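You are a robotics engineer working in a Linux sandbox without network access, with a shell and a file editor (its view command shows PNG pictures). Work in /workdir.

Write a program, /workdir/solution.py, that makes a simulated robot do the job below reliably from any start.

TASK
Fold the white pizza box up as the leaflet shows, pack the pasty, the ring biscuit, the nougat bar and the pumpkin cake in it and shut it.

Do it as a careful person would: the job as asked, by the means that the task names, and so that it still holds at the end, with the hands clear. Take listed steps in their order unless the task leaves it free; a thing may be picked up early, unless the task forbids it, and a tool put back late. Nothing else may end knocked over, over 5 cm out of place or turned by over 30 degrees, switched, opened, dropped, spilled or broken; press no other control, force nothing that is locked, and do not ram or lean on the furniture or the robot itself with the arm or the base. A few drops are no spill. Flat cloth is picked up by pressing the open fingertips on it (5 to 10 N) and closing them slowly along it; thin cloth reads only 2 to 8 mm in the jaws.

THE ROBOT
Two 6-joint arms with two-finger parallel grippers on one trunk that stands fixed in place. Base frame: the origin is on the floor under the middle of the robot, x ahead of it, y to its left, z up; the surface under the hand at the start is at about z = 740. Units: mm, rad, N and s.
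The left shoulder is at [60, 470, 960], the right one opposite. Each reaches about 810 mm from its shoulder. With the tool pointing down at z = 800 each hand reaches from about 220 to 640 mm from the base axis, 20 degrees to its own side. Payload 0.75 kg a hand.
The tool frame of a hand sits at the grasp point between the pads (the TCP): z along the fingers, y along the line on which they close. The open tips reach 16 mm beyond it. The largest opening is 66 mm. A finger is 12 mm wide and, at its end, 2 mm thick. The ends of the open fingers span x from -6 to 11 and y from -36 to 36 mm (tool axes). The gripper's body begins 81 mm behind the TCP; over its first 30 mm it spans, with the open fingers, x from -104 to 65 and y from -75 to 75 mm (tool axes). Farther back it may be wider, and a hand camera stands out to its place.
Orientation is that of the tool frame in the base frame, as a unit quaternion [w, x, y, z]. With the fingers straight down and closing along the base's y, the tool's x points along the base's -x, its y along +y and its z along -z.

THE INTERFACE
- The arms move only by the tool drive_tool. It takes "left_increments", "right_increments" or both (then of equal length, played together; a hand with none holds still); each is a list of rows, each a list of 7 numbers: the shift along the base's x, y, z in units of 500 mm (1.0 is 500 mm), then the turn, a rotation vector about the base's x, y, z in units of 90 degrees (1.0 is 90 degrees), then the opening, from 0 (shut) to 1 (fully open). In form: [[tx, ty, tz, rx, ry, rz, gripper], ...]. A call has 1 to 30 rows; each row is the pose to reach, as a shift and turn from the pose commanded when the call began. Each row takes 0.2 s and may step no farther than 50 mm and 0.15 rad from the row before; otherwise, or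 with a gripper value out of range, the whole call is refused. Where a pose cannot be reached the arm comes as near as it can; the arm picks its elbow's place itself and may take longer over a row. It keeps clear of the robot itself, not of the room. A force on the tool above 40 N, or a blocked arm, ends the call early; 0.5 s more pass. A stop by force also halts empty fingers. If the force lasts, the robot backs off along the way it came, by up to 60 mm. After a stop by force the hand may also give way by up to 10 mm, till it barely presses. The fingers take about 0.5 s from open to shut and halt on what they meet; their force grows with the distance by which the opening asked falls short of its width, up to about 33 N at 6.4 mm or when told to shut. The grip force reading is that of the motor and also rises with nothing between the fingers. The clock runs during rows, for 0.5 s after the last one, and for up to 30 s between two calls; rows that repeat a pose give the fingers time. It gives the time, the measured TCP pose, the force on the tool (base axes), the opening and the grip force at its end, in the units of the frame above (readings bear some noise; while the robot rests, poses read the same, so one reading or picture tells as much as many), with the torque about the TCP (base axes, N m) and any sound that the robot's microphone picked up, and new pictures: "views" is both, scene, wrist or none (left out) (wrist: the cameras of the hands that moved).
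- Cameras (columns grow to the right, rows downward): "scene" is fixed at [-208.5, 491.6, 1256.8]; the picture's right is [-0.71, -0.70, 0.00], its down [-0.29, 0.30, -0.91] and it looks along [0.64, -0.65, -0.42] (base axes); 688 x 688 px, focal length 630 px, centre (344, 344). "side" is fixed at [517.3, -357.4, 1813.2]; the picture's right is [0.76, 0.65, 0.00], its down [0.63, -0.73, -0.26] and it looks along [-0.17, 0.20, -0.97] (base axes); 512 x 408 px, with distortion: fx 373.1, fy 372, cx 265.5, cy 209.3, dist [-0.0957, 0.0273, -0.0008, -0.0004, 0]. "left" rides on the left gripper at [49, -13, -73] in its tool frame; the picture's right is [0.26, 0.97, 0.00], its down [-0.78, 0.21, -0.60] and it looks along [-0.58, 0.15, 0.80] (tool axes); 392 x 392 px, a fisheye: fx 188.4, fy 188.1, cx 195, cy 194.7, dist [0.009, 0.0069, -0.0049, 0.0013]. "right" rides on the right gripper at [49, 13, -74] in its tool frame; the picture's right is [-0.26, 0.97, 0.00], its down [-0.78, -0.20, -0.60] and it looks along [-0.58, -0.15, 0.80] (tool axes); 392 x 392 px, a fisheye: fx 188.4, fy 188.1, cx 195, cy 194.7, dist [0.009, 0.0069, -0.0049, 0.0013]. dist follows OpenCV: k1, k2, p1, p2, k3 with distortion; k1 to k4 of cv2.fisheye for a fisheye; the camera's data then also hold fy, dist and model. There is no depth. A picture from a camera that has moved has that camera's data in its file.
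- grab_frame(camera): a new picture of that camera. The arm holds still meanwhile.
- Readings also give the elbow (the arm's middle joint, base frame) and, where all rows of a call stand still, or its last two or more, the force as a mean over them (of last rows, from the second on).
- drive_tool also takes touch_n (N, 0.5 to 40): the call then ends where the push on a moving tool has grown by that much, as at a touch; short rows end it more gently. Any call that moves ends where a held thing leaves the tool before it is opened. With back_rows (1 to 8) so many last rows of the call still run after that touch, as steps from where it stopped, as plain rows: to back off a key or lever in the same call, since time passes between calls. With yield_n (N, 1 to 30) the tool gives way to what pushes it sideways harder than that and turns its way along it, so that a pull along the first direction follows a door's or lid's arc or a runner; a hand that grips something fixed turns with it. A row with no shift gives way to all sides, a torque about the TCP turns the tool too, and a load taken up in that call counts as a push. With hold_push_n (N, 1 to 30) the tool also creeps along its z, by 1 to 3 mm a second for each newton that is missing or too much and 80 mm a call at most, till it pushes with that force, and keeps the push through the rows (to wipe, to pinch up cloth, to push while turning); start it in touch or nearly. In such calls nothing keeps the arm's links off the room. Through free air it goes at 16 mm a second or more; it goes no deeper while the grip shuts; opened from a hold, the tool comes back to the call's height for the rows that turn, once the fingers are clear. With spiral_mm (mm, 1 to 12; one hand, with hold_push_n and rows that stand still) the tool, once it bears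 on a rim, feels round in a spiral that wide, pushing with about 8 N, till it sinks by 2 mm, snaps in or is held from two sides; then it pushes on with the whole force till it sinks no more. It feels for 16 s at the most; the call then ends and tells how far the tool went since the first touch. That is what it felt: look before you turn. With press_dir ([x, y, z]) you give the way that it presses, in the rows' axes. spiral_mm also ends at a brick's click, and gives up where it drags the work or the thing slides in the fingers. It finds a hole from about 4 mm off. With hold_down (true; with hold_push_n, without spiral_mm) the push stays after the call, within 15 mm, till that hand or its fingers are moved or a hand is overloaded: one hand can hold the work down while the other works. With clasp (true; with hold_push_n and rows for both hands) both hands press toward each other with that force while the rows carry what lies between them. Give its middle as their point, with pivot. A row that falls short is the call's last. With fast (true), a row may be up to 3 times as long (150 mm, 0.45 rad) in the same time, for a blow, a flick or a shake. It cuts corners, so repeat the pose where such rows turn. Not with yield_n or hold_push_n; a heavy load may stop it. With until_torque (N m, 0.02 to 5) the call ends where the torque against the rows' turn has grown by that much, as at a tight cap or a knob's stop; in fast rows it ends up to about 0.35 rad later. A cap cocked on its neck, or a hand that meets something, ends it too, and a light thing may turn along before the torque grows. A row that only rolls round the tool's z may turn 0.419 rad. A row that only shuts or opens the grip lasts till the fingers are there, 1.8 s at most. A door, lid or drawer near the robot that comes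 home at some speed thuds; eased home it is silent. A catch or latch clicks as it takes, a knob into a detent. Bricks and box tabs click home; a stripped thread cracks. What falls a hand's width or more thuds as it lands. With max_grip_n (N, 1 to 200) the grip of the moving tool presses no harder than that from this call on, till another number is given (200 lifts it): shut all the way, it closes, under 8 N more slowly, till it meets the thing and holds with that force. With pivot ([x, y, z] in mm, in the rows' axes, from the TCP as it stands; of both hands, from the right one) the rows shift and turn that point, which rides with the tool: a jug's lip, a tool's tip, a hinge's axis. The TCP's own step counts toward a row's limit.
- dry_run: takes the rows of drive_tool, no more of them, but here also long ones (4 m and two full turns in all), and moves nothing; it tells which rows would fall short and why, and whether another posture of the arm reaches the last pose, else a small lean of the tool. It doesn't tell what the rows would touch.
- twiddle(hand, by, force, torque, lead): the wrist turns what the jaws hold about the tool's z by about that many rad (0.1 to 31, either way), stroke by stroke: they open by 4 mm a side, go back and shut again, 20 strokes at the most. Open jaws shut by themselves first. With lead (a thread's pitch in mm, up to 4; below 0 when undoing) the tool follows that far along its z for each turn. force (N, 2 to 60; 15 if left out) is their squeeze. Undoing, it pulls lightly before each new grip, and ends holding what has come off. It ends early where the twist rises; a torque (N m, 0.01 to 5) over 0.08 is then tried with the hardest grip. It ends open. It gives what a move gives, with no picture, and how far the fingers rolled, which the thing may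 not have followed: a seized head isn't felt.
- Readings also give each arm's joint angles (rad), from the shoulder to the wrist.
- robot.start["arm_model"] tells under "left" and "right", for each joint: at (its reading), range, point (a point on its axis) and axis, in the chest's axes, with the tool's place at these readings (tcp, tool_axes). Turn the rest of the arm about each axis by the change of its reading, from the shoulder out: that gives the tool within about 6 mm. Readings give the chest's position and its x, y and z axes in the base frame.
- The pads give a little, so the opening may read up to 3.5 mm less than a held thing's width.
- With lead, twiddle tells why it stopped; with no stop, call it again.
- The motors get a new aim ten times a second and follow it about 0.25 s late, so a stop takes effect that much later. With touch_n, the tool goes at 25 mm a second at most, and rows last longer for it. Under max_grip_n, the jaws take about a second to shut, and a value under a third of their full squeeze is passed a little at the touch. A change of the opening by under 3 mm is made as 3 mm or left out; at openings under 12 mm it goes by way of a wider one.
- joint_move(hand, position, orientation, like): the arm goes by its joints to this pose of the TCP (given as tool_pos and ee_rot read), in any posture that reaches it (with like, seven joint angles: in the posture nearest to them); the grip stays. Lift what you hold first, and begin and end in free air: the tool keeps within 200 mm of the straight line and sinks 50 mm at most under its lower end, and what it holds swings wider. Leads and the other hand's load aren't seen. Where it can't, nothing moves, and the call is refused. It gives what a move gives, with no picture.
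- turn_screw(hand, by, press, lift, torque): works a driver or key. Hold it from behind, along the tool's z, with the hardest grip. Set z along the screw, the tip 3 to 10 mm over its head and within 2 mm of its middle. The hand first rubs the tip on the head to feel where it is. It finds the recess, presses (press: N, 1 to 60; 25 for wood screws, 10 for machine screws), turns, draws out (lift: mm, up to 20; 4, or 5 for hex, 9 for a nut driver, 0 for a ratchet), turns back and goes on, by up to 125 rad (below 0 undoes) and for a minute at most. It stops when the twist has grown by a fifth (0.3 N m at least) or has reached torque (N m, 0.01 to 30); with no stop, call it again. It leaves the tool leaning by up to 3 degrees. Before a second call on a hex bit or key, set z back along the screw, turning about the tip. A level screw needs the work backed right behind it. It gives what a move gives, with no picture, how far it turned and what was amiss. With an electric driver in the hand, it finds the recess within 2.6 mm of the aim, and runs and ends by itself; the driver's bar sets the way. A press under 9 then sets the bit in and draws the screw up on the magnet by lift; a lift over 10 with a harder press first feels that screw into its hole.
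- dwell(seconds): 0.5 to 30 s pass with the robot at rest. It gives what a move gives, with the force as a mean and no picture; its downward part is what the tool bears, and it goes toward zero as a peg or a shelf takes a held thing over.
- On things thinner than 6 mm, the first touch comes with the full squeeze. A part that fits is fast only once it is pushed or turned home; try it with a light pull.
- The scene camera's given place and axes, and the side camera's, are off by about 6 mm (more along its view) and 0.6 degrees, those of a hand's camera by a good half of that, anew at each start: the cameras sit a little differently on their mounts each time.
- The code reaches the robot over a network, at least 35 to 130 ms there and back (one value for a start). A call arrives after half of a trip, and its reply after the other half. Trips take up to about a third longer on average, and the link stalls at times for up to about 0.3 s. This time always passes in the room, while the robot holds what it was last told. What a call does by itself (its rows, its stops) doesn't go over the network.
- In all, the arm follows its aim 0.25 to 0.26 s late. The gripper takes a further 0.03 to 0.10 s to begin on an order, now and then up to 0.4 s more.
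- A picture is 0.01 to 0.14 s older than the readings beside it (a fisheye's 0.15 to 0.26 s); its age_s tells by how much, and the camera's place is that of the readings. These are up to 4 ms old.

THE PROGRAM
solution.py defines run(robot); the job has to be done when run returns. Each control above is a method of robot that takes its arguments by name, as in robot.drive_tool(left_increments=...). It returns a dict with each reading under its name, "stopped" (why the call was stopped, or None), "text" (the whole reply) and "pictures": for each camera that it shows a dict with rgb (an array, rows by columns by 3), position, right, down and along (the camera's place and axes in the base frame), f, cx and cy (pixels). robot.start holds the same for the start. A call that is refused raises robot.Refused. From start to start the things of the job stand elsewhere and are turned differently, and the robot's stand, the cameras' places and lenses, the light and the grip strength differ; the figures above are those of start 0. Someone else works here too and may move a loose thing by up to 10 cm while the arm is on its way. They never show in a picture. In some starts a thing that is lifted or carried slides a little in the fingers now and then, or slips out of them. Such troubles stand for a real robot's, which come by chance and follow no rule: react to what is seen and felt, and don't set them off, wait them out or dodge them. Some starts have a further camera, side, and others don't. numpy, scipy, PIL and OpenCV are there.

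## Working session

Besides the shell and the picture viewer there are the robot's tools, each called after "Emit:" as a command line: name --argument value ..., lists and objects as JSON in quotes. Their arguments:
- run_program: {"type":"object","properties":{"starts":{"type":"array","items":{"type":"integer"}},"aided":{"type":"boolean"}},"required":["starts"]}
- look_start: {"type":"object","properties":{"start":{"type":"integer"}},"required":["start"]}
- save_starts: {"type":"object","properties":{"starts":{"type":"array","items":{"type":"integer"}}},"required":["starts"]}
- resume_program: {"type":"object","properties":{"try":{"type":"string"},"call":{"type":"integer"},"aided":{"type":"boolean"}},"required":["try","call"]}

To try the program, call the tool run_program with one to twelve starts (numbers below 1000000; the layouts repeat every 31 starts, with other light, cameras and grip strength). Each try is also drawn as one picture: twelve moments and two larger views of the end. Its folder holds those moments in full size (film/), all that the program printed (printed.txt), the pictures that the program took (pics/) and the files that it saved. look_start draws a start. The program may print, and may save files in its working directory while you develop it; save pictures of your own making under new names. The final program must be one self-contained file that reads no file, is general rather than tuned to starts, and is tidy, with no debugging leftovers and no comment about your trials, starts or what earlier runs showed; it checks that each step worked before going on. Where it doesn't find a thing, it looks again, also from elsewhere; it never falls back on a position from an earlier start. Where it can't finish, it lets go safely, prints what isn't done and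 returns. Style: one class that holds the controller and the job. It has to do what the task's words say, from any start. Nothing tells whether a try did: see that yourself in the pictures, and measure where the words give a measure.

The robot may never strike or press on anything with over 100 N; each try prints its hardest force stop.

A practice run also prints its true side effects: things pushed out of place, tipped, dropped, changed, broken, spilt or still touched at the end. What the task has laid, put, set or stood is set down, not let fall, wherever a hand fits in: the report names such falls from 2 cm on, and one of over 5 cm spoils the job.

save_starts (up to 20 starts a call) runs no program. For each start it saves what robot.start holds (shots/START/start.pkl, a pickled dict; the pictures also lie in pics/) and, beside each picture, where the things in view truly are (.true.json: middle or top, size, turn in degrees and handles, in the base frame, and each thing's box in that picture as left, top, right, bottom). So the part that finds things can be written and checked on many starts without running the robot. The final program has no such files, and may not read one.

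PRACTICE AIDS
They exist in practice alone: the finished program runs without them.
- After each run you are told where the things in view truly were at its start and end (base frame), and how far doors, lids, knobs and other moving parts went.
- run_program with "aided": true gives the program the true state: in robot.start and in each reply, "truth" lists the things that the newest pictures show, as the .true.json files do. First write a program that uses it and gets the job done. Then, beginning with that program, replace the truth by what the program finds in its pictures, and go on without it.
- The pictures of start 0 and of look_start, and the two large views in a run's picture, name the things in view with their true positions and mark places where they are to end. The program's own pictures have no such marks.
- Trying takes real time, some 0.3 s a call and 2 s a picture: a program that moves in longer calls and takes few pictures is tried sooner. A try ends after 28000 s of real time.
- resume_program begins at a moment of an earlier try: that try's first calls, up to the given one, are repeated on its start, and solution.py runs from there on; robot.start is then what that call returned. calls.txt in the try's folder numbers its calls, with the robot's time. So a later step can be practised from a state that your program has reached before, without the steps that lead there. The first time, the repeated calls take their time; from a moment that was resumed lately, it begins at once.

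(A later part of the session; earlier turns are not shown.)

```bash
cd /workdir/dev; cat p_ctl.py; cat p_plan.py
```

```text
class Trouble(Exception):
    """A step can't be done or didn't work."""


class Packer:
    """Controls both arms and does the job."""

    def __init__(self, robot):
        self.robot = robot
        self.now = {}                                     # the latest readings
        self.note(robot.start)
        self.errors = {hand: np.zeros(18) for hand in SIGN}
        self.mount = {hand: inv(self.read(hand)) @ camera_pose(robot.start['pictures'][hand]) for hand in SIGN}
        self.command = {hand: self.read(hand) for hand in SIGN}
        self.aim = {hand: self.read(hand) for hand in SIGN}
        self.opening = {hand: OPEN for hand in SIGN}
        self.drift = {hand: np.zeros(6) for hand in SIGN}  # which way each joint went last, -1 to 1
        self.bias = {hand: np.zeros(6) for hand in SIGN}
        self.unsure = set(SIGN)                           # hands whose commanded pose is known only roughly
        self.heard = ''
        self.wary = 0                                     # more room to ask for, after a step went wrong
        self.box = None
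        self.angles = {}                                  # of the creases that were worked on
        self.doubt = {}                                   # by how much these may be off
        self.edge, self.leaflet, self.tray = None, None, None
        self.tray_home = None
        self.foods = {}                                   # the poses of those that are still to be packed
        self.packed = {}                                  # those of the others, in the box's frame
        self.held = None                                  # the food in the left hand, and its poses to take and lay it

    # ------------------------------------------------------------ moving the arms

    def note(self, reply):
        self.now.update({key: value for key, value in reply.items() if key != 'pictures'})

    def call(self, control, **arguments):
        try:
            reply = getattr(self.robot, control)(**arguments)
        except self.robot.Refused as refusal:
            raise Trouble(f'{control} was refused') from refusal
        self.note(reply)
        self.heard += reply.get('heard') or ''
        return reply

    def read(self, hand):
        w, x, y, z = self.now[hand + '_ee_rot']
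        return pose(Rotation.from_quat([x, y, z, w]).as_matrix(), self.now[hand + '_tool_pos'])

    def gap(self, hand):
        return self.now[hand + '_finger_gap']

    def joints(self, hand):
        """The joint readings, refined by the finer reading of the tool's position."""
        q = np.delete(self.now[hand + '_joint angles'], 2)
        J, miss = jacobian(hand, q), self.now[hand + '_tool_pos'] - forward(hand, q)[:3, 3]
        return q + J.T @ np.linalg.solve(J @ J.T + 400 * np.eye(3), miss)

    def tool(self, hand):
        return true_tool(hand, self.joints(hand), self.errors[hand])

    def camera(self, hand, q=None):
        return hand_camera(hand, self.joints(hand) if q is None else q, self.errors[hand], self.mount[hand])

    def reach(self, hand, T):
        """Joint readings at which the tool truly is at T, or None."""
        errors = self.errors[hand]
        q = inverse(hand, inv(twist(errors[6:12])) @ T)
        if q is None:
            return None
        q -= errors[:6]
        return q if ((q > LIMITS[:, 0] + 0.05) & (q < LIMITS[:, 1] - 0.05)).all() and q[2] > 0.35 else None

    def solve(self, hand, T):
        q = self.reach(hand, T)
        if q is None:
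            raise Trouble(f'the {hand} hand can not reach {T[:3, 3].round()}')
        return q

    def strain(self, hand, path):
        """How far the wrist has to roll for a path; infinite where the arm can't follow it."""
        qs = [self.reach(hand, T) for T in path]
        if any(q is None or q[4] < 0.1 for q in qs) or np.ptp([q[5] for q in qs]) > 3.3:
            return np.inf
        return max(abs(q[5]) for q in qs)

    def slack(self, hand, path):
        """How far the joints keep from their limits on a path that the arm can follow."""
        qs = np.array([self.reach(hand, T) for T in path])
        return min((qs - LIMITS[:, 0]).min(), (LIMITS[:, 1] - qs).min()) - 0.05

    def synchronise(self, hand):
        """Rises a little by a joint move, after which the commanded pose is known exactly."""
        T = planar(0, 0, 0, 10) @ self.read(hand)
        x, y, z, w = Rotation.from_matrix(T[:3, :3]).as_quat()
        with suppress(Trouble):
            self.call('joint_move', hand=hand, position=T[:3, 3].tolist(), orientation=[w, x, y, z],
                      like=list(self.now[hand + '_joint angles']))
            self.command[hand], self.aim[hand] = T, self.tool(hand)
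            self.unsure.discard(hand)

    def drive(self, hand, commands, openings, **options):
        """Sends commanded poses as rows.

        Card sliding out of the fingers stops a call too, but is no reason to give up the move.
        """
        rows, last = [], self.command[hand]
        for T, opening in zip(commands, openings):
            rows += [(step, opening) for step in between(last, T, 45, 0.14)]
            last = T
        while rows:
            start, part = self.command[hand], rows[:30]
            increments = [[*((T[:3, 3] - start[:3, 3]) / 500), *(rlog(T[:3, :3] @ start[:3, :3].T) / (np.pi / 2)),
                           float(np.clip(opening / OPEN, 0, 1))] for T, opening in part]
            reply = self.call('drive_tool', **{hand + '_increments': increments}, **options)
            stopped = reply['stopped'] or ('out of reach' if 'out of reach' in reply['text'] else None)
            if not stopped:
                (self.command[hand], self.opening[hand]), rows = part[-1], rows[30:]
                continue
            row = re.search(r'row (\d+)', stopped)
            done = min(int(row[1]), len(part)) if row else len(part)
            self.opening[hand], kept = part[done - 1][1], self.command[OTHER[hand]]
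            for each in SIGN if 'left the tool' in stopped else [hand]:
                self.command[each] = forward(each, self.joints(each) - SAG * levers(each, self.joints(each)))
                self.unsure.add(each)
            if 'left the tool' not in stopped:
                raise Trouble(f'the {hand} hand was held up')
            if apart(kept, self.command[OTHER[hand]])[0] > 8:
                self.drive(OTHER[hand], [kept], [self.opening[OTHER[hand]]])
            last = rows[min(done, len(rows) - 1)]
            rows = [(T, last[1]) for T in between(self.command[hand], last[0], 45, 0.14)] + rows[done + 1:]

    def follow(self, hand, path, openings=None, press=None, onward=False, learn=False, **options):
        """Takes the tool along true poses, making up for the joints' sag and friction.

        press is the downward force for each pose (or one for all); onward starts from the last aim instead of
        from where the tool is; learn corrects later moves by how this one ended.
        """
        openings = [self.opening[hand]] * len(path) if openings is None else list(openings)
        previous = self.solve(hand, self.aim[hand]) if onward else self.joints(hand)
        commands, run = [], np.zeros(6)
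        for T, force in zip(path, np.broadcast_to(0 if press is None else press, len(path))):
            q = self.solve(hand, T)
            step, previous = q - previous, q
            self.drift[hand] = np.clip(self.drift[hand] + step / 0.0012, -1, 1)
            run = np.where(run * step < 0, 0, run) + step
            lever = levers(hand, q)
            band = (BAND + [0, 0.023 * lever[1], 0, 0, 0, 0]) * (1 if press is None else 0.7)
            aim = q - SAG * lever + self.bias[hand] - jacobian(hand, q)[2] * force / 1000 / STIFFNESS
            commands.append(forward(hand, aim + band * self.drift[hand]))
        self.aim[hand] = path[-1]
        if press is None:
            self.drift[hand] *= 0.3
            commands += [commands[-1], forward(hand, aim + band * self.drift[hand])]
            openings += openings[-1:] * 2
        self.drive(hand, commands, openings, **options)
        if learn:
            self.bias[hand] += np.clip(q - self.joints(hand), -0.01, 0.01) * 0.6 * (np.abs(run) > 0.002)

    def passable(self, hand, path):
        """A path without the poses on the way that are just out of reach."""
        return [T for T in path[:-1] if self.reach(hand, T) is not None] + path[-1:]

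    def line(self, hand, T, opening=None, step=25, hold=0, **options):
        start = self.aim[hand] if options.get('onward') else self.tool(hand)
        path = self.passable(hand, between(start, T, step, 0.09)) + [T] * hold
        self.follow(hand, path, None if opening is None else [opening] * len(path), **options)

    def settle(self, hand, T, tolerance=1.0):
        for _ in range(3):
            if norm((self.tool(hand) - T)[:2, 3]) > tolerance:
                self.follow(hand, [T], learn=True)

    def travel(self, hand, T, opening=None, over=100):
        """Goes to T, crossing at least so high above the table."""
        here = self.tool(hand)
        opening = self.opening[hand] if opening is None else opening
        over = max(over, self.height() + 40) if hand == 'right' else over
        if norm((T - here)[:2, 3]) < 60 and apart(here, T)[1] < 0.6:
            self.line(hand, T, opening)
        else:
            first, last = here.copy(), T.copy()
            first[2, 3], last[2, 3] = max(here[2, 3], TABLE + over), max(T[2, 3], TABLE + over)
            for _ in range(6):
                last[:2, 3] += 15 * unit((SHOULDER[hand] - last[:3, 3])[:2]) * (self.reach(hand, last) is None)
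            q0 = self.reach(hand, first)
            q0, q1 = self.joints(hand) if q0 is None else q0, self.solve(hand, last)
            n = int(max(apart(first, last)[0] / 35, np.abs(q1 - q0).max() / 0.12)) + 1
            path = []
            for s in np.linspace(0, 1, n + 1):
                F = true_tool(hand, q0 + (q1 - q0) * s, self.errors[hand])
                level = planar(0, 0, 0, first[2, 3] + (last - first)[2, 3] * s - F[2, 3]) @ F
                path.append(F if self.reach(hand, level) is None else level)
            path = self.passable(hand, [blend(here, path[0], 0.5)] + path + [blend(last, T, 0.5), T])
            self.follow(hand, path, [self.opening[hand] if i < 2 < len(path) else opening for i in range(len(path))])
        if apart(self.tool(hand), T)[0] > 15:
            raise Trouble(f'the {hand} hand was held up on its way')

    def escape(self, hand):
        """Lets go of the card and rises from wherever the hand is; if it leans on one fingertip, it stands up first."""
        T, gap = self.tool(hand), self.gap(hand)
        roll, opening = np.arcsin(T[2, 1]), min(gap + (20 if hand == 'right' else 10), OPEN)
        opening = 0 if hand == 'left' and self.held else opening
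        foot = apply(T, TIP - [0, np.sign(roll) * gap / 2, 0])
        with suppress(Trouble):
            if hand == 'right' and abs(roll) > 0.2 and foot[2] < TABLE + 9:
                openings, opening = np.linspace(gap, OPEN, 12), OPEN
                path = [pose(T[:3, :3] @ rx(-np.sign(T[2, 2]) * roll * s), foot) @ pose(p=[0, np.sign(roll) * g / 2, 0] - TIP)
                        for s, g in zip(np.linspace(0, 1, 12), openings)]
                self.follow(hand, path, openings, press=5)
        with suppress(Trouble):
            if T[2, 3] < TABLE + 130:
                self.follow(hand, [raised(self.tool(hand), z) for z in (2, 2, 2, *range(10, 101, 15))], [opening] * 10)
        self.synchronise(hand)

    def park(self, hand):
        T = pose(DOWN, [330, -350 * SIGN[hand], TABLE + 250])
        if apart(self.tool(hand), T)[0] > 30:
            self.travel(hand, T, over=160)

    # ------------------------------------------------------------ finding room for the work

    def off_tray(self, points):
        """How far points (last but one axis) keep from the tray."""
        return (np.abs(apply(inv(self.tray), points)) - [TRAY[0] / 2, TRAY[1] / 2, 14]).max(-1).min(-1)

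    def off_leaflet(self, points):
        """How far points keep from the leaflet, which leans back."""
        x, y, z = np.moveaxis(apply(inv(self.leaflet), points), -1, 0)
        return np.maximum(0.45 * z - x, np.abs(y) - LEAFLET / 2).min(-1)

    def room_for_box(self, boxes, overhang):
        """The room that the box has at each of these places, if it may stand out over the table's edge so far."""
        rim = rim_points(np.eye(4), self.angles, RIM_PANEL, lifted(RIM_POINT, 1))[::7]
        points = apply_all(boxes, rim)
        bearing = apply_all(boxes, lifted([[-90, 90], [-90, -320]], 0))[..., 0].min(1) - self.edge + overhang
        platform = np.where(rim[:, 2] > 15, points[..., 0] - PLATFORM_FRONT - 18, np.inf).min(1)
        return np.minimum.reduce([self.off_tray(points) - 6, self.off_leaflet(points) - 6, bearing, platform])

    def room_for_hand(self, hand, boxes, poses):
        """The room and reach that a hand has for poses in the box's frame, at each of these places of the box."""
        outline = np.vstack([apply(T, hand_points(OPEN, 2)) for T in poses])
        points = apply_all(boxes, outline)
        tools = boxes[:, None] @ np.array(poses)
        wrists = tools[..., :3, 3] - HAND * tools[..., :3, 2] - SHOULDER[hand]
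        platform = np.where(points[..., 2] < PLATFORM_TOP + 22, points[..., 0] - PLATFORM_FRONT - 26, np.inf).min(1)
        bent = 150 * (wrist_bend(wrists, tools[..., :3, 2]).min(1) - 0.2)
        return np.minimum.reduce([self.off_leaflet(points) - 6, platform, 588 - norm(wrists, axis=2).max(1), bent])

    def handy(self, hand, poses):
        """Whether a hand has the reach and the room for poses in the base frame."""
        return self.best_way(hand, np.eye(4), {0: poses})[0] > -5

    def best_way(self, hand, box, ways):
        """Of several lists of poses in the box's frame, the one that suits a hand best: its room and its key."""
        best = (-np.inf, -np.inf, None)
        for key, poses in ways.items():
            path = [box @ T for T in poses]
            strain = self.strain(hand, path)
            if np.isfinite(strain):
                room = min(self.room_for_hand(hand, box[None], poses)[0], 200 * self.slack(hand, path) - 12)
                best = max(best, (min(room, 12) - strain, room, key), key=lambda item: item[0])
        return best[1:]

    def room_here(self, work, overhang=0):
        """The room for some work, given as each hand's ways of doing it, with the box where it is."""
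        return min(self.room_for_box(self.box[None], overhang)[0] + 6,
                   *(self.best_way(hand, self.box, ways)[0] for hand, ways in work.items()))

    def better_place(self, work, overhang=0):
        """The room at a better place for some work, and the way and the grip that take the box there; or None."""
        walls = [name for name in ('front wall', 'left side', 'right side') if self.angles.get(name, 0) > 65]
        turns = [heading(self.box), *(range(-30, 31, 5) if walls else [])]
        places = np.array(list(product(range(270, 531, 10), range(-340, 21, 12), turns)))
        boxes = np.array([planar(*place, TABLE) for place in places])
        room = np.minimum.reduce([self.room_for_box(boxes, overhang)] + [
            np.max([self.room_for_hand(hand, boxes, poses) for poses in ways.values()], 0) for hand, ways in work.items()])
        worth = np.minimum(room, 14) - 0.05 * norm((places - HOME) * [1, 1, 4], axis=1)
        present, tightest = self.room_here(work, overhang), min(self.room_for_box(self.box[None], overhang)[0], 0) - 5
        pinches = {(name, turn): pinching(name, turn) for name in walls for turn in (1, -1)}
        drags = {(None, turn): straddling('front wall', 140, turn, 0, 60) for turn in (1, -1) if not self.packed}
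        for i in np.argsort(-worth)[:300]:
            way = [self.box] + between(self.box, boxes[i], 14, 0.04)
            if (room[i] < present + 3 or self.room_for_box(np.array(way), overhang).min() < tightest
                    or any(self.best_way(hand, boxes[i], ways)[0] < min(room[i] - 1, 10) for hand, ways in work.items())):
                continue
            moves = [inv(self.box) @ box for box in way[::3] + way[-1:]]
            for grips in (pinches, drags if places[i, 2] == turns[0] else {}):
                margin, grip = self.best_way('right', self.box, {key: [M @ T for M in moves] for key, T in grips.items()})
                if margin > -5:
                    return room[i], way, grip
        return None

    def prospect(self, work, overhang=0):
        """How promising some work is: by the room that can be made for it, then by the room that there is."""
        room = self.room_here(work, overhang)
        return min(max(room, (self.better_place(work, overhang) or [room])[0]), 8) + (room > 0)

    def make_room(self, *focus, overhang=0, **work):
        """Finds the box and, if need be, slides it to where the hands can work. Returns the right hand's best way."""
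        for count in range(4):
            self.locate(*focus)
            room = self.room_here(work, overhang)
            better = self.better_place(work, overhang) if room < (-3 * count or self.wary) else None
            if better:
                self.say(f'move {self.box[:2, 3].round()} {heading(self.box):.0f} {better[1][-1][:2, 3]} {heading(better[1][-1]):.0f} {better[2][0]}')
                self.slide(better[1], *better[2])
            elif room > -12:
                return self.best_way('right', self.box, work['right'])[1] if 'right' in work else None
        raise Trouble('there is no room to work at the box')

    def slide(self, way, wall, turn):
        """Takes the box along a way: by a wall or, while it is flat, with the fingertips pressed on its base."""
        hand, start = 'right', self.box
        if wall:
            def at(box, z=0):
                return box @ pinching(wall, turn, z)

            wide = np.interp(self.angles[wall], [66, 86], [48, 28])
            self.travel(hand, at(start, 55), wide)
            self.check_box(hand)
            self.line(hand, at(start), wide, learn=True)
            self.line(hand, at(start), 0, hold=3, onward=True, max_grip_n=16)
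            self.follow(hand, [at(box) for box in way + way[-1:]])
            self.line(hand, at(way[-1]), wide, hold=2, onward=True)
        else:
            def at(box, z=0):
                return box @ straddling('front wall', 140, turn, 0, 60, z)

            self.land(hand, partial(at, start), 60, 12)
            self.follow(hand, [at(box) for box in way + way[-1:]], press=12)
        self.box = way[-1]
        self.leave(hand, partial(at, self.box), 55)
```

```bash
cd /workdir/dev; sed -n 1,330p p_job.py
```

```text
    # ------------------------------------------------------------ working at a crease

    def land(self, hand, at, opening, force, high=75):
        """Sets a fingertip down and presses it on; at(height) gives the poses."""
        self.travel(hand, at(high), opening)
        if hand == 'right' and high > 50:
            self.check_box(hand)
        self.line(hand, at(7), opening, step=18, learn=True)
        self.settle(hand, at(6))
        self.follow(hand, [at(z) for z in (3, 0, -1.5, -1.5, 0, 0)], press=np.array([0, 0, 0, 0, 0.6, 1]) * force)

    def leave(self, hand, at, high=75):
        self.follow(hand, [at(2), at(4), at(6)] + between(at(6), at(high), 25, 0.1))
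        if hand in self.unsure:
            self.synchronise(hand)

    def work(self, at, way, force=PRESS, grip=15, pace=1.0, onward=False):
        """Takes the right hand through (lean, opening) pairs with one fingertip pressed on; at gives the poses."""
        steps = [way[0]] * 3
        for a, b in zip(way, way[1:]):
            n = int(np.abs(np.subtract(a, b)).max() / 4.5 / pace) + 1
            steps += list(np.linspace(a, b, n + 1)[1:])
        path = [at(*step) for step in steps[1:] + steps[-1:]]
        self.follow('right', path, [step[1] for step in steps], press=force, onward=onward, max_grip_n=grip)

    def ease(self, at, way):
        """Like work, but pressing lightly, to let go of a panel."""
        self.work(at, way, EASY, onward=True)

    def on_box(self, poses, *fixed, **options):
        """The function poses, with its first arguments fixed and its results taken from the box to the base frame."""
        return lambda *rest: self.box @ poses(*fixed, *rest, **options)

    def stroke(self, name, at, length, inside, squeeze, peak, slips=0):
        """Pinches a low panel's edge against the pressed fingertip and rolls the hand, which bends the crease.

        After slips of the edge, it pinches harder and at other leans. Returns the last lean and opening.
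        """
        hand, rest = 'right', rad(max(self.angles[name], 0))
        first, flat = -1.9 if slips < 2 else (-2.8, -1.1)[slips % 2], rest < rad(4)
        squeeze, firm = squeeze + min(slips, 4), 10 + min(slips, 5)
        height, out = length * np.sin(rest), length * np.cos(rest)
        width = inside + out + height * np.tan(rad(first - 6))
        self.follow(hand, [at(first, width)] * 6, [width - (7 if flat else 3)] * 6, press=PRESS, onward=True,
                    max_grip_n=firm if flat else squeeze)
        self.tell(f'close {width:.1f}', hand, name)
        gap = max(self.gap(hand), width - (4 if flat else 1))
        inside = max(inside + gap + 0.7 - width, 2)
        ahead = 0 if flat else np.arctan2(height, inside + out) - rad(first)

        def span(lean):
            a = ahead + rad(lean)
            return (inside * np.cos(a) + np.sqrt(length**2 - (inside * np.sin(a)) ** 2)) * np.cos(ahead)

        top = min(48, deg(np.arctan2(length * np.sin(rad(peak)), inside + length * np.cos(rad(peak))) - ahead) - 6)
        parts = [(np.linspace(first, top, 17)[1:], squeeze)]
        if flat:
            parts = [(first + np.cumsum([0.4, 0.4, 0.5, 0.5, 0.7, 0.9, 1.1, 1.3, 1.5, 1.5, 1.5, 1.7, 2]), firm),
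                     (np.arange(14, 49, 2.0), squeeze)][:1 + (peak > 30)]
        for leans, grip in parts:
            widths = gap + span(leans) - span(first)
            self.follow(hand, [at(*step) for step in zip(leans, widths)], [widths[-1] - (6 if flat else 4)] * len(leans),
                        press=np.interp(leans, [24, 48], [PRESS, PRESS - 5]), onward=True, max_grip_n=grip)
            self.tell(f'roll {leans[-1]:.0f} {widths[-1]:.1f}', hand, name)
            if self.gap(hand) < widths[-1] - 4.5:
                break
        self.expect(name, deg(rest) + 22, 19)
        return leans[-1], self.gap(hand)

    def pry(self):
        """Breaks the outer wall's top crease and spares the inner one next to it.

        The right hand only lifts the edge a little and holds the card down; a finger of the left one raises it.
        """
        name = 'wall top'
        self.expect(name, self.angles.get(name, 0.0), max(self.doubt.get(name, 0), 3))
        for _ in range(5):
            self.make_room((0, 100), right={0: [steadying(7, lean, OPEN) for lean in (-2, 19)]},
                           left={0: [scooping(*step) for step in ((95, 70), (42, 6), (3, 44))]})
            rest = self.angles[name]
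            if rest > 24:
                return
            inside = 62 - 55.1 * np.cos(rad(rest))
            at, scoop = self.on_box(steadying, inside), self.on_box(scooping)
            self.land('right', partial(at, -1.9, OPEN), OPEN, PRESS)
            self.travel('left', scoop(95, 70), OPEN)
            self.line('left', scoop(68, 19), learn=True)
            self.settle('left', scoop(65, 15))
            grip = self.stroke(name, at, 55.1, inside, 8, 26) if rest < 15 else (-1.9, OPEN)
            if grip[0] < 8:
                self.work(at, [grip, (12, grip[1])])
            self.follow('left', [scoop(*step) for step in ((60, 9), (56, 6), (51, 5), (46, 5), (43, 6), (42, 9))], press=0)
            self.tell('under', 'left', name)
            self.ease(at, [(max(grip[0], 12), grip[1]), (13, OPEN), (19, OPEN)])
            for x, z in ((40, 17), (38, 24), (31, 32), (22, 38), (11, 42), (3, 44)):
                self.line('left', scoop(x, z), step=3, press=0, onward=True)
                self.tell(f'scoop {x} {z}', 'left', name)
            self.call('dwell', seconds=2)
            self.follow('left', [scoop(*step) for step in ((15, 42), (32, 38), (50, 34), (70, 40), (95, 80), (120, 130))],
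                        onward=True)
            self.ease(at, [(19, OPEN), (-1, OPEN)])
            self.leave('right', partial(at, -1, OPEN))
            self.expect(name, 38, 18)
        raise Trouble(f'the {name} does not come up')

    def sweep(self, name, at, length, inside, peak, hold):
        """Closes the outer finger under a half-raised panel and leans over with it, up to an angle."""
        way = [(-1, OPEN)]
        for angle in np.linspace(self.angles[name], peak, 8):
            lean = np.interp(angle, [64, 103, 145, 172], [-1, 38, 38, 20])
            way.append((lean, min(pushing_gap(length, inside, angle, lean), OPEN)))
        self.work(at, way, grip=10)
        if hold:
            self.call('dwell', seconds=hold)
        self.tell(f'swept {way[-1][1]:.1f}', 'right', name)
        self.ease(at, [way[-1], (np.interp(peak, [72, 111], [-1, 34]), min(way[-1][1] + 18, OPEN)), (-1, OPEN)])
        self.expect(name, max(self.angles[name], springback(peak)), 15)

    def fold(self, name, length, peak, least, hold=0, squeeze=5):
        """Bends a panel up from the table and on to a peak angle, till it springs back to no less than least."""
        foci, before, slips, swept = apply(crease(name), [[-45, 0, 0], [20, 0, 0]])[:, :2], -90, 0, False
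        self.expect(name, self.angles.get(name, 0.0), max(self.doubt.get(name, 0), 3))
        for _ in range(12):
            turn = self.make_room(*foci, right=folding(name, length))
            rest, least = self.angles[name], least - 1.5 * swept
            if swept and rest > least:
                return
            peak += swept * min(1.5 * (least + 1 - rest), 4)
            slips, before = slips + (rest < before + 5), rest
            inside = min(62 - length * np.cos(rad(rest)), length - 2, 45)
            swept = rest >= 34 and (peak <= 115 + inside or inside > length - 7)
            at = self.on_box(straddling, name, inside, turn)
            slant, high = 0.3 * (name == 'front wall' and rest < 10), 100 if name == 'front wall' else 75
            self.land('right', partial(self.on_box(straddling, name, inside, turn, slant=slant), -1.9, OPEN), OPEN, PRESS, high)
            self.tell(f'down {inside:.1f} rest {rest:.0f}', 'right', name)
            if rest < 34:
                lean, gap = self.stroke(name, at, length, inside, squeeze, peak, slips)
                self.ease(at, [(lean, gap), (max(lean - 14, 0), min(gap + 9, OPEN)), (-1, OPEN)])
            else:
                self.sweep(name, at, length, inside, peak if swept else 115 + inside, hold * swept)
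            self.leave('right', partial(at, -1, OPEN), high)
        raise Trouble(f'the {name} does not come up')

    def nudge(self, name):
        """Pushes a side wall upright again."""
        ways = {turn: [straddling(name, 32, turn, lean, 50) for lean in (-2, 16, 24, 32)] for turn in (1, -1)}
        self.expect(name, self.angles[name], 8)
        at = self.on_box(straddling, name, 32, self.make_room((0, 0), right=ways))
        self.land('right', partial(at, -1, OPEN), OPEN, PRESS)
        self.sweep(name, at, WALL, 32, 97, 2)
        self.leave('right', partial(at, -1, OPEN))
        self.expect(name, 82, 8)

    def swing_ear(self, name, way):
        """Swings an ear in with one fingertip, turning about the other, which is pressed on the wall beside it."""
        ways = {turn: [at_ear(name, turn, *step) for step in way] for turn in (1, -1)}
        focus, side = crease(name)[:2, 3] * [0.3, 0.8], PANELS[name][0]
        if name not in self.angles:
            self.expect(name, 0.0, 15)
        turn = self.make_room(focus, right=ways)
        at, splay, high = self.on_box(at_ear, name, turn), -self.angles[name] - 4, 75
        if splay > 0:
            wide, high = self.on_box(at_ear, name, turn, out=min(8 + 0.6 * splay, 30)), 7
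            self.land('right', partial(wide, *way[0]), OPEN, PRESS)
            self.work(wide, [way[0], (-5, 8), way[0]], grip=20)
            self.follow('right', [wide(*way[0], z) for z in (2, 4, 7)])
        self.land('right', partial(at, *way[0]), way[0][1], PRESS, high)
        self.tell('ear down', 'right', 'front wall')
        for leg in zip(way, way[1:]):
            self.work(at, leg, grip=20, pace=0.8)
        self.call('dwell', seconds=4)
        self.tell('ear peak', 'right', 'front wall')
        self.ease(at, [way[-1], (60, 12)])
        self.leave('right', partial(at, 60, 12))
        self.expect(name, 87, 45)
        self.expect(side, self.angles[side], 2 * self.doubt[side] if self.doubt[side] > 1 else self.doubt[side])
        self.locate(focus)
        if self.angles[name] < 50:
            raise Trouble(f'the {name} did not stay in')
        self.angles[name] = 87

    def roll_over(self):
        """The right hand stands the front wall up, the left one hooks the inner wall down, the right one shuts it."""
        name = 'front wall'
        self.make_room((0, 50), right={0: [caging(32, -1, OPEN), caging(32, 45, 56), caging(4, 0, 6)]},
                       left={0: [hooking(-48, 84, OPEN), hooking(-48, 42, OPEN), hooking(-23, 14, 29)]})
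        start = min(67 - 51.7 * np.cos(rad(self.angles[name])), 32)
        cage, hook = self.on_box(caging), self.on_box(hooking)

        def holding(lean, angle, inside=start):
            return lean, min(pushing_gap(51.7, inside, angle, lean), OPEN)

        self.land('right', lambda z: cage(start - np.clip(0.3 * (z - 8), 0, 10), -1, OPEN, z), OPEN, PRESS, high=100)
        self.expect(name, 65, 40)
        self.expect('inner wall', 45, 40)
        self.tell('down', 'right', name)
        self.work(partial(cage, start), [(-1, OPEN), holding(0, 58), holding(8, 68), holding(22, 76), holding(35, 82),
                                         holding(45, 85)], 17, 10)
        self.tell('held', 'right', name)
        self.hook_down(hook)
        steps = [(inside, *holding(45, 87, inside)) for inside in np.linspace(start, 36, 5)]
        self.follow('right', [cage(*step) for step in steps], [step[2] for step in steps], press=4, onward=True)
        self.work(partial(cage, 36), [holding(lean, 88, 36) for lean in (45, 30, 15, 0)], 10)
        self.tell('upright', 'right', name)
        steps = ((-27, 18, 40), (-30, 26, 46), (-28, 36, 52), (-24, 48, 54), (-18, 64, 54), (-8, 90, 54), (20, 140, 54))
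        self.follow('left', [hook(*step) for step in steps], [step[2] for step in steps], onward=True)
        self.park('left')
        self.tell('left away', 'right', name)
        for inside in (29, 23, 18, 14):
            self.line('right', cage(inside, 0, inside + 1.5), inside + 1.5, step=3, hold=1, press=4, onward=True,
                      max_grip_n=20)
            self.tell(f'a {inside}', 'right', name)
        self.click(cage)

    def hook_down(self, hook):
        """A left fingertip presses the inner wall down and follows it round, but only as far as it has given way."""
        self.travel('left', hook(-30, 120, OPEN), OPEN, over=130)
        self.line('left', hook(-48, 84, OPEN), learn=True)
        self.settle('left', hook(-48, 80, OPEN))
        beyond, force = np.zeros(3), 0
        for x, z, opening in ((-48, 64, 66), (-48, 52, 66), (-48, 45, 66), (-47, 39, 64), (-45, 33, 59), (-42, 28, 53),
                              (-37, 23, 45), (-30, 19, 37), (-25, 16, 31), (-23, 15, 29)):
            T = hook(x, z, opening)
            for more in (0, 3, 6, 9, 12):
                self.line('left', pose(p=beyond) @ T, opening, step=5, hold=1, press=force + more, onward=True,
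                          max_grip_n=20)
                lag = (self.tool('left') - T)[:3, 3]
                beyond[:2], force = np.clip(beyond - 0.5 * lag, -12, 12)[:2], np.clip(1.4 * (lag[2] - 2), 1, 14)
                self.tell(f'{x} {z} {force + more:.0f}', 'left', 'front wall')
                if lag[2] > 21:
                    raise Trouble('the inner wall does not go down')
                if lag[2] < 10:
                    break

    def click(self, cage):
        """Squeezes the doubled front wall and rocks it, until its tabs drop into their slots."""
        for lean in (0, -3, -6, 0, None, 0, 5, 10, 0, None, 0, -6, 0, None, 0, -9, 0, 7, 0, None):
            gap = self.gap('right')
            if lean is None:
                self.line('right', cage(gap + 5, 0, gap + 8), gap + 8, step=2, hold=3, press=2, onward=True)
            else:
                T = cage(gap * np.cos(rad(lean)) - 2, lean, gap, max(-gap * np.sin(rad(lean)), 0))
                self.line('right', T, 0, step=3, hold=2, press=2, onward=True, max_grip_n=200)
            self.tell(f'r {lean}', 'right', 'front wall')
            if not lean and 'click' in self.heard:
                break
        self.line('right', cage(17, 0, 30, 1), 30, hold=2, onward=True)
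        self.leave('right', partial(cage, 17, 0, 30))

    def lock_front(self):
        if 'click' not in self.heard:
            self.roll_over()
        if 'click' not in self.heard:
            raise Trouble('the tabs of the inner wall did not click')
        for name in PANELS:
            if name in ('front wall', 'wall top', 'inner wall') or 'side' in name or 'front ear' in name:
                self.expect(name, 90, 0.5)

    def raise_back(self):
        """Lifts the lid by a wing, which bends the back wall up, while the left hand holds the box down."""
        self.make_room((0, -60), right={0: [holding_wing(0), holding_wing(85)]}, left={0: [holding_side()]})
        wing, side = self.on_box(holding_wing), self.on_box(holding_side)
        self.travel('right', wing(0, 55), 34)
        self.travel('left', side(60), 34, over=130)
        self.check_box('right')
        for hand, T, grip in (('left', side(), 20), ('right', wing(0), 18)):
            self.line(hand, T, 34, learn=True)
            self.settle(hand, T)
            self.line(hand, T, 0, hold=3, onward=True, max_grip_n=grip)
        self.follow('left', [side()] * 3, press=[4, 8, 12], onward=True)
        for angle in (10, 20, 32, 45, 60, 75, 85):
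            self.line('right', wing(angle), onward=True, step=4)
            self.tell(f'{angle}', 'right', 'back wall')
        self.call('dwell', seconds=3)
        self.follow('right', [wing(angle) for angle in range(85, 49, -5)], onward=True)
        self.line('right', wing(50), 34, hold=2, onward=True)
        self.leave('right', partial(wing, 50), 60)
        self.follow('left', [side()] * 3, press=[8, 4, 0], onward=True)
        self.line('left', side(), 34, hold=2, onward=True)
        self.leave('left', side, 60)
        for name in PANELS:
            if 'wing' in name or 'back ear' in name:
                self.expect(name, 92, 0.5)
        self.expect('back wall', 26, 15)
        self.expect('lid', -2, 3)
        self.locate((0, -100), (0, -200))
        if self.angles['back wall'] + self.angles['lid'] < 12:
            raise Trouble('the back wall did not come up')

    # ------------------------------------------------------------ packing

    def plan_grasp(self, name):
        """The most upright poses in which the left hand takes a food and lays it in the box, or None.

        Its own place comes first, then other free ones, then the top of the food that took its place.
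        """
        length, width, _, own = FOODS[name]
        free, opening = free_places(name, self.packed), min(width + 20, OPEN)
        places = [(place, CARD) for place in (*free[:1], *free[10::25])] + [(own, CARD + 21)] * bool(self.packed)
        others = {other: self.box @ T for other, T in self.packed.items()}
        for (place, level), lean in product(places, (0, 10, -10, 16, -16, 21, -21, 26, -26, 30, -30)):
            lays = [self.box @ T for T in laying(name, lean, place, level) if self.within_reach(self.box @ T)]
            takes = [self.foods[name] @ planar(0, 0, angle) @ holding_food(lean)
                     for angle in range(0, 360, 180 if length > width else 20) if lays]
            takes = [T for T in takes if off_walls(inv(self.box) @ T, opening) and self.within_reach(T)
                     and clear_of(others, apply(T, TIP + [[0, opening / 2, 0], [0, -opening / 2, 0]]), 4).all()]
            if takes:
                return min(product(takes, lays), key=partial(self.strain, 'left'))
        return None

    def within_reach(self, T):
        return self.handy('left', [T, raised(T, 72)])

    def slide_tray(self, target):
        """Slides the tray toward a target, the left fingertips pressed on a free spot that makes it turn as it should."""
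        self.park('right')
        move = target @ inv(self.tray)

        def wrong_turn(spot):
            arm = spot - self.tray[:3, 3]
            turn = np.cross(arm, apply(move, spot) - spot)[2] / (arm @ arm + 110**2)
            return abs(turn - rad(heading(move))) + norm(arm) / 3000

        spots = apply(self.tray, lifted(list(product(range(-120, 121, 10), range(-60, 61, 10))), 0))
        for spot, lean, turn in product(sorted(spots, key=wrong_turn), (25, 3), (1, -1)):
            T = planar(*spot[:2], deg(np.arctan2(*(SHOULDER['left'] - spot)[1::-1])), TABLE) @ abreast(
                0, 0, TRAY_FLOOR, lean, turn)
            end = pose(p=apply(move, spot) - spot) @ T
            if clear_of(self.foods, spot, 24) and self.handy('left', [raised(T, 60), T, end]):
```

```bash
cd /workdir/dev; sed -n 330,580p p_job.py; cat final.py lint.py
```

```text
            if clear_of(self.foods, spot, 24) and self.handy('left', [raised(T, 60), T, end]):
                self.land('left', partial(raised, T), 12, 10, 60)
                self.follow('left', between(T, end, 8, 1) + [end], press=10)
                self.leave('left', partial(raised, end), 60)
                self.tray = target
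                self.say('tray', apply(inv(target) @ move, spot)[:2], target[:2, 3], round(heading(target)), self.truth['baking sheet']['centre'][:2], self.truth['baking sheet']['yaw'])
                return
        raise Trouble('the tray is out of reach')

    def draw_tray(self, angles=(0, 15, 30, 45, 60), least=30):
        """Draws the tray toward the left arm, turning off by the first of these angles that keeps it in the clear."""
        way = max(((SHOULDER['left'] - food[:3, 3])[:2] for food in self.foods.values()), key=norm)
        rim = dense(apply(self.box, rectangle(2 * HALF_WIDTH, 2 * HALF_LENGTH)))
        for angle in angles:
            shift = rz(-rad(angle))[:2, :2] @ unit(way) * np.clip(norm(way) - 590, least, 130)
            if self.off_tray(rim - [*shift, 0]) > 8 and self.tray[0, 3] + shift[0] > self.edge + 90:
                break
        self.slide_tray(planar(*shift, 0) @ self.tray)
        self.find_foods(list(self.foods))

    def approach(self, name):
        """Brings the open left hand over a food and makes sure of it by a close look. Returns the plan for it."""
        for _ in range(8):
            if name not in self.foods and self.find_foods([name]) and name in self.find_foods(FOODS.keys() - self.packed):
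                raise Trouble(f'the {name} is not to be seen')
            plan, before = self.plan_grasp(name), self.foods[name]
            if plan is None:
                if self.off_tray(before[None, :3, 3]) > 0 or norm((SHOULDER['left'] - before[:3, 3])[:2]) < 400:
                    break
                self.draw_tray()
                continue
            take, lay = plan
            self.travel('left', raised(take, 50), OPEN)
            if not self.spot(name, [self.picture('left')], before, 28):
                del self.foods[name]
                continue
            food = self.foods[name]
            turn = (heading(food) - heading(before) + 90) % 180 - 90
            if apart(food, before)[0] < 8 and abs(turn) < 12:
                return pose(rz(rad(turn)), food[:3, 3]) @ pose(p=-before[:3, 3]) @ take, lay
        self.foods.pop(name, None)
        raise Trouble(f'the {name} can not be reached')

    def pick_up(self, name, take, lay):
        hand, opening = 'left', min(FOODS[name][1] + 20, OPEN)
        del self.foods[name]
        self.travel(hand, raised(take, 50), opening)
        self.line(hand, raised(take, 22), learn=True)
        self.settle(hand, raised(take, 20))
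        self.line(hand, take, step=8, learn=True)
        self.line(hand, take, 0, hold=6, onward=True, max_grip_n=SOFT_GRIP)
        self.food(f'{name} gripped', name)
        self.held = name, take, inv(self.box) @ raised(lay, (self.tool(hand) - take)[2, 3])
        self.line(hand, raised(take, 72), onward=True)

    def set_down(self, T):
        """From above, sets the held food down with the tool at T. Says whether it stayed in the fingers till then."""
        hand, opening = 'left', min(FOODS[self.held[0]][1] + 12, OPEN)
        if self.gap(hand) > 10:
            self.line(hand, raised(T, 8), step=12, learn=True)
            self.line(hand, raised(T, -1), step=3, onward=True)
        kept, self.held = self.gap(hand) > 10, None
        if kept:
            self.line(hand, raised(T, -1), max(opening, self.gap(hand) + 8), hold=4, onward=True)
            self.follow(hand, [raised(T, z) for z in (3, 10, 25, 45)], onward=True)
        self.line(hand, raised(T, 72), OPEN, hold=1, onward=True)
        return kept

    def pack(self, name):
        """Moves a food into the box; if it slips out on the way, finds it and takes it again."""
        if self.wary:
            self.make_room((0, 0), overhang=45, left=packing())
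        plan = None
        for _ in range(6):
            self.park('right')
            if not self.held:
                self.pick_up(name, *(plan or self.approach(name)))
            lay, plan = self.held[2], None
            self.travel('left', raised(self.box @ lay, 70), over=92)
            self.check_box('left')
            kept = self.set_down(self.box @ lay)
            self.food(f'kept {kept}', name)
            food = self.find_packed(name, [self.picture('left')] if kept else self.locate((0, 0)))
            if food is None and kept:
                food = self.find_packed(name, self.locate((0, 0)))
            if food is None and self.find_foods([name]) and kept:
                food = self.box @ planar(*lay[:2, 3], 90)
            if food is not None and not kept:             # it fell into the box, but has to lie in its place
                self.foods[name] = raised(food, CARD)
                plan = self.plan_grasp(name)
            if food is not None and plan is None:
                self.foods.pop(name, None)
                self.packed[name] = inv(self.box) @ food
                return
        raise Trouble(f'the {name} keeps slipping out of the fingers')

    def bring_near(self):
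        """Finds the food and brings the box within the left hand's reach; the tray may have to give way."""
        if self.find_foods(FOODS):
            raise Trouble('some of the food is not to be seen')
        if self.tray_home is None:
            self.tray_home = self.tray
        if self.prospect({'left': packing()}, 45) < 3:
            self.draw_tray((35, 50), 130)
        self.make_room((0, 0), overhang=45, left=packing())

    def put_tray_back(self):
        """Takes the box out of the way and slides the tray to where it was."""
        for count in range(6):
            shift, turn = apart(self.tray, self.tray_home)
            if shift < 12 + 4 * count and turn < 0.1 + 0.04 * count:
                return
            if count == 0:
                present, self.tray = self.tray, self.tray_home
                try:
                    self.make_room((0, 0), right={0: [pose(DOWN, [0, 0, 100])]})
                finally:
                    self.tray = present
            self.slide_tray(blend(self.tray, self.tray_home, min(135 / (shift + 1), 1)))
            self.look_at_tray()
        raise Trouble('the tray does not go back to its place')

    # ------------------------------------------------------------ shutting

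    def gape(self):
        """By how many degrees the lid is open, going by the right fingertip that lies on it."""
        tips = [TIP + [0, side * OPEN / 2, 0] for side in (1, -1)]
        _, y, z = max(apply(inv(self.box) @ self.tool('right'), tips), key=lambda tip: tip[2])
        return 1.07 * deg(np.arctan2(z - 54.2, y + HALF_LENGTH))

    def tuck_flap(self, behind):
        """The left hand bends the flap in and keeps it so, while the right one lowers the lid till the flap is inside."""
        before, flap = self.on_box(before_wall), self.on_box(on_flap)
        heights = iter(np.arange(71.5, 45, -1.5))

        def lower(gape):
            while self.gape() > gape:
                z = next(heights, None)
                if z is None:
                    raise Trouble('the lid does not go down')
                self.line('right', behind(-45, z), step=1, onward=True, hold=1, press=0)
            return self.gape()

        gape = lower(25)
        self.follow('left', [before(*step) for step in ((15, 45), (30, 65), (38, 92), (34, 15 + 4.2 * gape))]
                    + [flap(gape, 52, 10)], [40] * 5, onward=True)
        self.settle('left', flap(gape, 52, 10))
        self.follow('left', [flap(gape, bend) for bend in (*range(56, 122, 5), 124, 124)], onward=True, press=0)
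        self.tell(f'bent {gape:.0f}', 'left', 'front wall')
        while gape > 9.5:
            self.line('left', flap(gape, 124), step=3, onward=True, hold=1, press=0)
            gape = lower(gape - 1.5)
            self.tell(f'{gape:.0f}', 'left', 'front wall')
        self.follow('left', [before(*step) for step in ((-8, 62), (0, 65), (10, 72), (25, 85))], onward=True)
        self.tell('left away', 'left', 'front wall')

    def shut(self):
        """The right hand swings the lid over; the left one stops the box from sliding, then guides the flap in."""
        way = [(250, 85, -45), (225, 90, -45), (205, 100, -45), (185, 112, -45), (165, 125, -47), (140, 140, -50),
               (115, 152, -54), (95, 160, -58), (75, 166, -60), (62, 135, -60), (48, 100, -60), (34, 72, -58),
               (24, 72, -54), (14, 72, -50), (6, 72, -47), (0, 72, -45)]
        ways = {turn: [behind_lid(turn, *step) for step in ((265, 170), *way[::4], way[10], (-43, 72))] for turn in (1, -1)}
        turn = self.make_room((0, 0), right=ways, left={0: [before_wall(4, 36, 40), on_flap(28, 55), on_flap(12, 124)]})
        behind, before = self.on_box(behind_lid, turn), self.on_box(before_wall)
        self.travel('right', behind(265, 170), OPEN, over=250)
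        self.travel('left', before(16, 70, 40), 60)
        self.line('left', before(14, 40, 40))
        self.line('left', before(4, 36, 40), learn=True)
        self.line('right', behind(*way[0]))
        self.expect('back wall', 75, 30)
        self.expect('lid', 50, 30)
        self.follow('right', [behind(*step) for step in way[1:]], onward=True)
        self.line('right', behind(-43, 73), step=3, onward=True, hold=1)
        self.tell('swung', 'right', 'back wall')
        self.tuck_flap(behind)
        for lean, z, force in ((-38, 57, 2), (-30, 53, 5), (-30, 52, 10)):
            self.line('right', behind(2 - OPEN * np.cos(rad(lean)), z, lean), step=3, onward=True, hold=2, press=force)
        self.call('dwell', seconds=6)
        self.tell('pressed', 'right', 'back wall')
        self.follow('right', [behind(-55 + 0.5 * z, 53 + z, -30) for z in (0, 2, 4, 7, 10, 20, 40, 60, 90, 120)], onward=True)
        for expectation in (('back wall', 85, 0.5), ('lid', 92, 24), ('lid flap', 75, 20)):
            self.expect(*expectation)
        self.locate((0, 0), (0, -140))
        if self.angles['back wall'] + self.angles['lid'] < 168:
            raise Trouble('the lid sprang open')

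    # ------------------------------------------------------------ the job

    def steps(self):
        """The steps of the job in their order, each with its name."""
        sides = sorted(('left side', 'right side'), key=lambda side: -self.prospect({'right': folding(side, WALL)}))
        for side in sides:
            yield f'folding the {side} up', partial(self.fold, side, WALL, 146, 82, 10)
        for ear in ('left front ear', 'left back ear', 'right front ear', 'right back ear'):
            yield f'folding the {ear} in', partial(self.swing_ear, ear, EAR_SWING)
        yield 'prying the top of the front wall up', self.pry
        yield 'creasing the top of the front wall', partial(self.fold, 'wall top', 55.1, 155, 79, 5, 4)
        for side in sides:
            yield f'standing the {side} upright', partial(self.nudge, side)
        yield 'folding the front wall up', partial(self.fold, 'front wall', 51.7, 81, 36, 3, 4)
        yield 'rolling the inner wall over', self.lock_front
        for ear in ('left back ear', 'right back ear'):
            yield f'pressing the {ear} in', partial(self.swing_ear, ear, EAR_PRESS)
        for wing in ('left lid wing', 'right lid wing'):
            yield f'folding the {wing} in', partial(self.fold, wing, 43.9, 168, 89, 4)
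        yield 'folding the lid flap in', partial(self.fold, 'lid flap', 42, 112, 46)
        yield 'raising the back wall', self.raise_back
        yield 'bringing the box within reach', self.bring_near
        for name in sorted(FOODS, key=lambda name: norm(self.foods.get(name, self.box)[:3, 3] - SHOULDER['left'])):
            yield f'packing the {name}', partial(self.pack, name)
        yield 'putting the tray back', self.put_tray_back
        yield 'shutting the lid', self.shut

    def attempt(self, step):
        """Does a step, beginning it again where it goes wrong."""
        for left in (3, 2, 1, 0):
            self.wary = 12 - 4 * left
            try:
                return step()
            except Trouble as trouble:
                self.say('again', self.n, trouble)
                for hand in SIGN:
                    self.escape(hand)
                self.distrust()
                if not left:
                    raise

    def run(self):
        """Does the job; where it can't, sets down what it holds and tells what isn't done."""
        name = 'finding the blank'
        try:
            self.attempt(lambda: self.look_round(self.calibrate()))
            for name, step in self.steps():
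                self.attempt(step)
        except Trouble as trouble:
            undone = ['folding the box'] * (self.tray_home is None) + [f'packing the {food}' for food in FOODS
                                                                       if food not in self.packed]
            print(f'Stopped while {name}: {trouble}. Not done: {", ".join(undone + ["shutting the box"])}.')
            with suppress(Trouble):
                if self.held:
                    self.travel('left', raised(self.held[1], 70), over=92)
                    self.set_down(self.held[1])
        else:
            print('The box is folded, packed and shut.')
        for hand in SIGN:
            with suppress(Trouble):
                self.park(hand)
"""packer.py -> final solution without the logging calls"""
import re,sys
out=[]
for l in open('/workdir/dev/packer.py'):
    if re.match(r'\s*self\.(tell|say|food|located|spotted|checked)\(',l): continue
    out.append(l)
s=''.join(out).replace('except Trouble as trouble:\n                for hand','except Trouble:\n                for hand')
s=s.rstrip('\n')+'\n\n\ndef run(robot):\n    Packer(robot).run()\n'
open(sys.argv[1],'w').write(s)
import ast,sys,collections
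src=open(sys.argv[1]).read();t=ast.parse(src)
loads=collections.Counter(n.id for n in ast.walk(t) if isinstance(n,ast.Name) and isinstance(n.ctx,ast.Load))
attrs=collections.Counter(n.attr for n in ast.walk(t) if isinstance(n,ast.Attribute) and isinstance(n.ctx,ast.Load))
for n in t.body:
    if isinstance(n,ast.FunctionDef) and not loads[n.name]: print('unused fn',n.name)
    if isinstance(n,ast.Assign):
        for x in ast.walk(n):
            if isinstance(x,ast.Name) and isinstance(x.ctx,ast.Store) and not loads[x.id]: print('unused const',x.id)
    if isinstance(n,ast.ClassDef):
        ms={m.name for m in n.body if isinstance(m,ast.FunctionDef)}
        for m in ms:
            if not attrs[m]: print('unused method',m)
        st={x.attr for x in ast.walk(n) if isinstance(x,ast.Attribute) and isinstance(x.ctx,ast.Store)}
        for x in ast.walk(n):
            if isinstance(x,ast.Attribute) and isinstance(x.value,ast.Name) and x.value.id=='self' and x.attr not in ms|st: print('undefined',x.attr,x.lineno)
for f in ast.walk(t):
    if isinstance(f,ast.FunctionDef):
        L={n.id for n in ast.walk(f) if isinstance(n,ast.Name) and isinstance(n.ctx,ast.Load)}
        for n in ast.walk(f):
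            if isinstance(n,ast.Name) and isinstance(n.ctx,ast.Store) and n.id not in L and n.id!='_': print('unused var',f.name,n.id,n.lineno)
        for a in f.args.args:
            if a.arg not in L: print('unused arg',f.name,a.arg)
print('long',[(i+1,len(l)) for i,l in enumerate(src.split('\n')) if len(l)>124])
```

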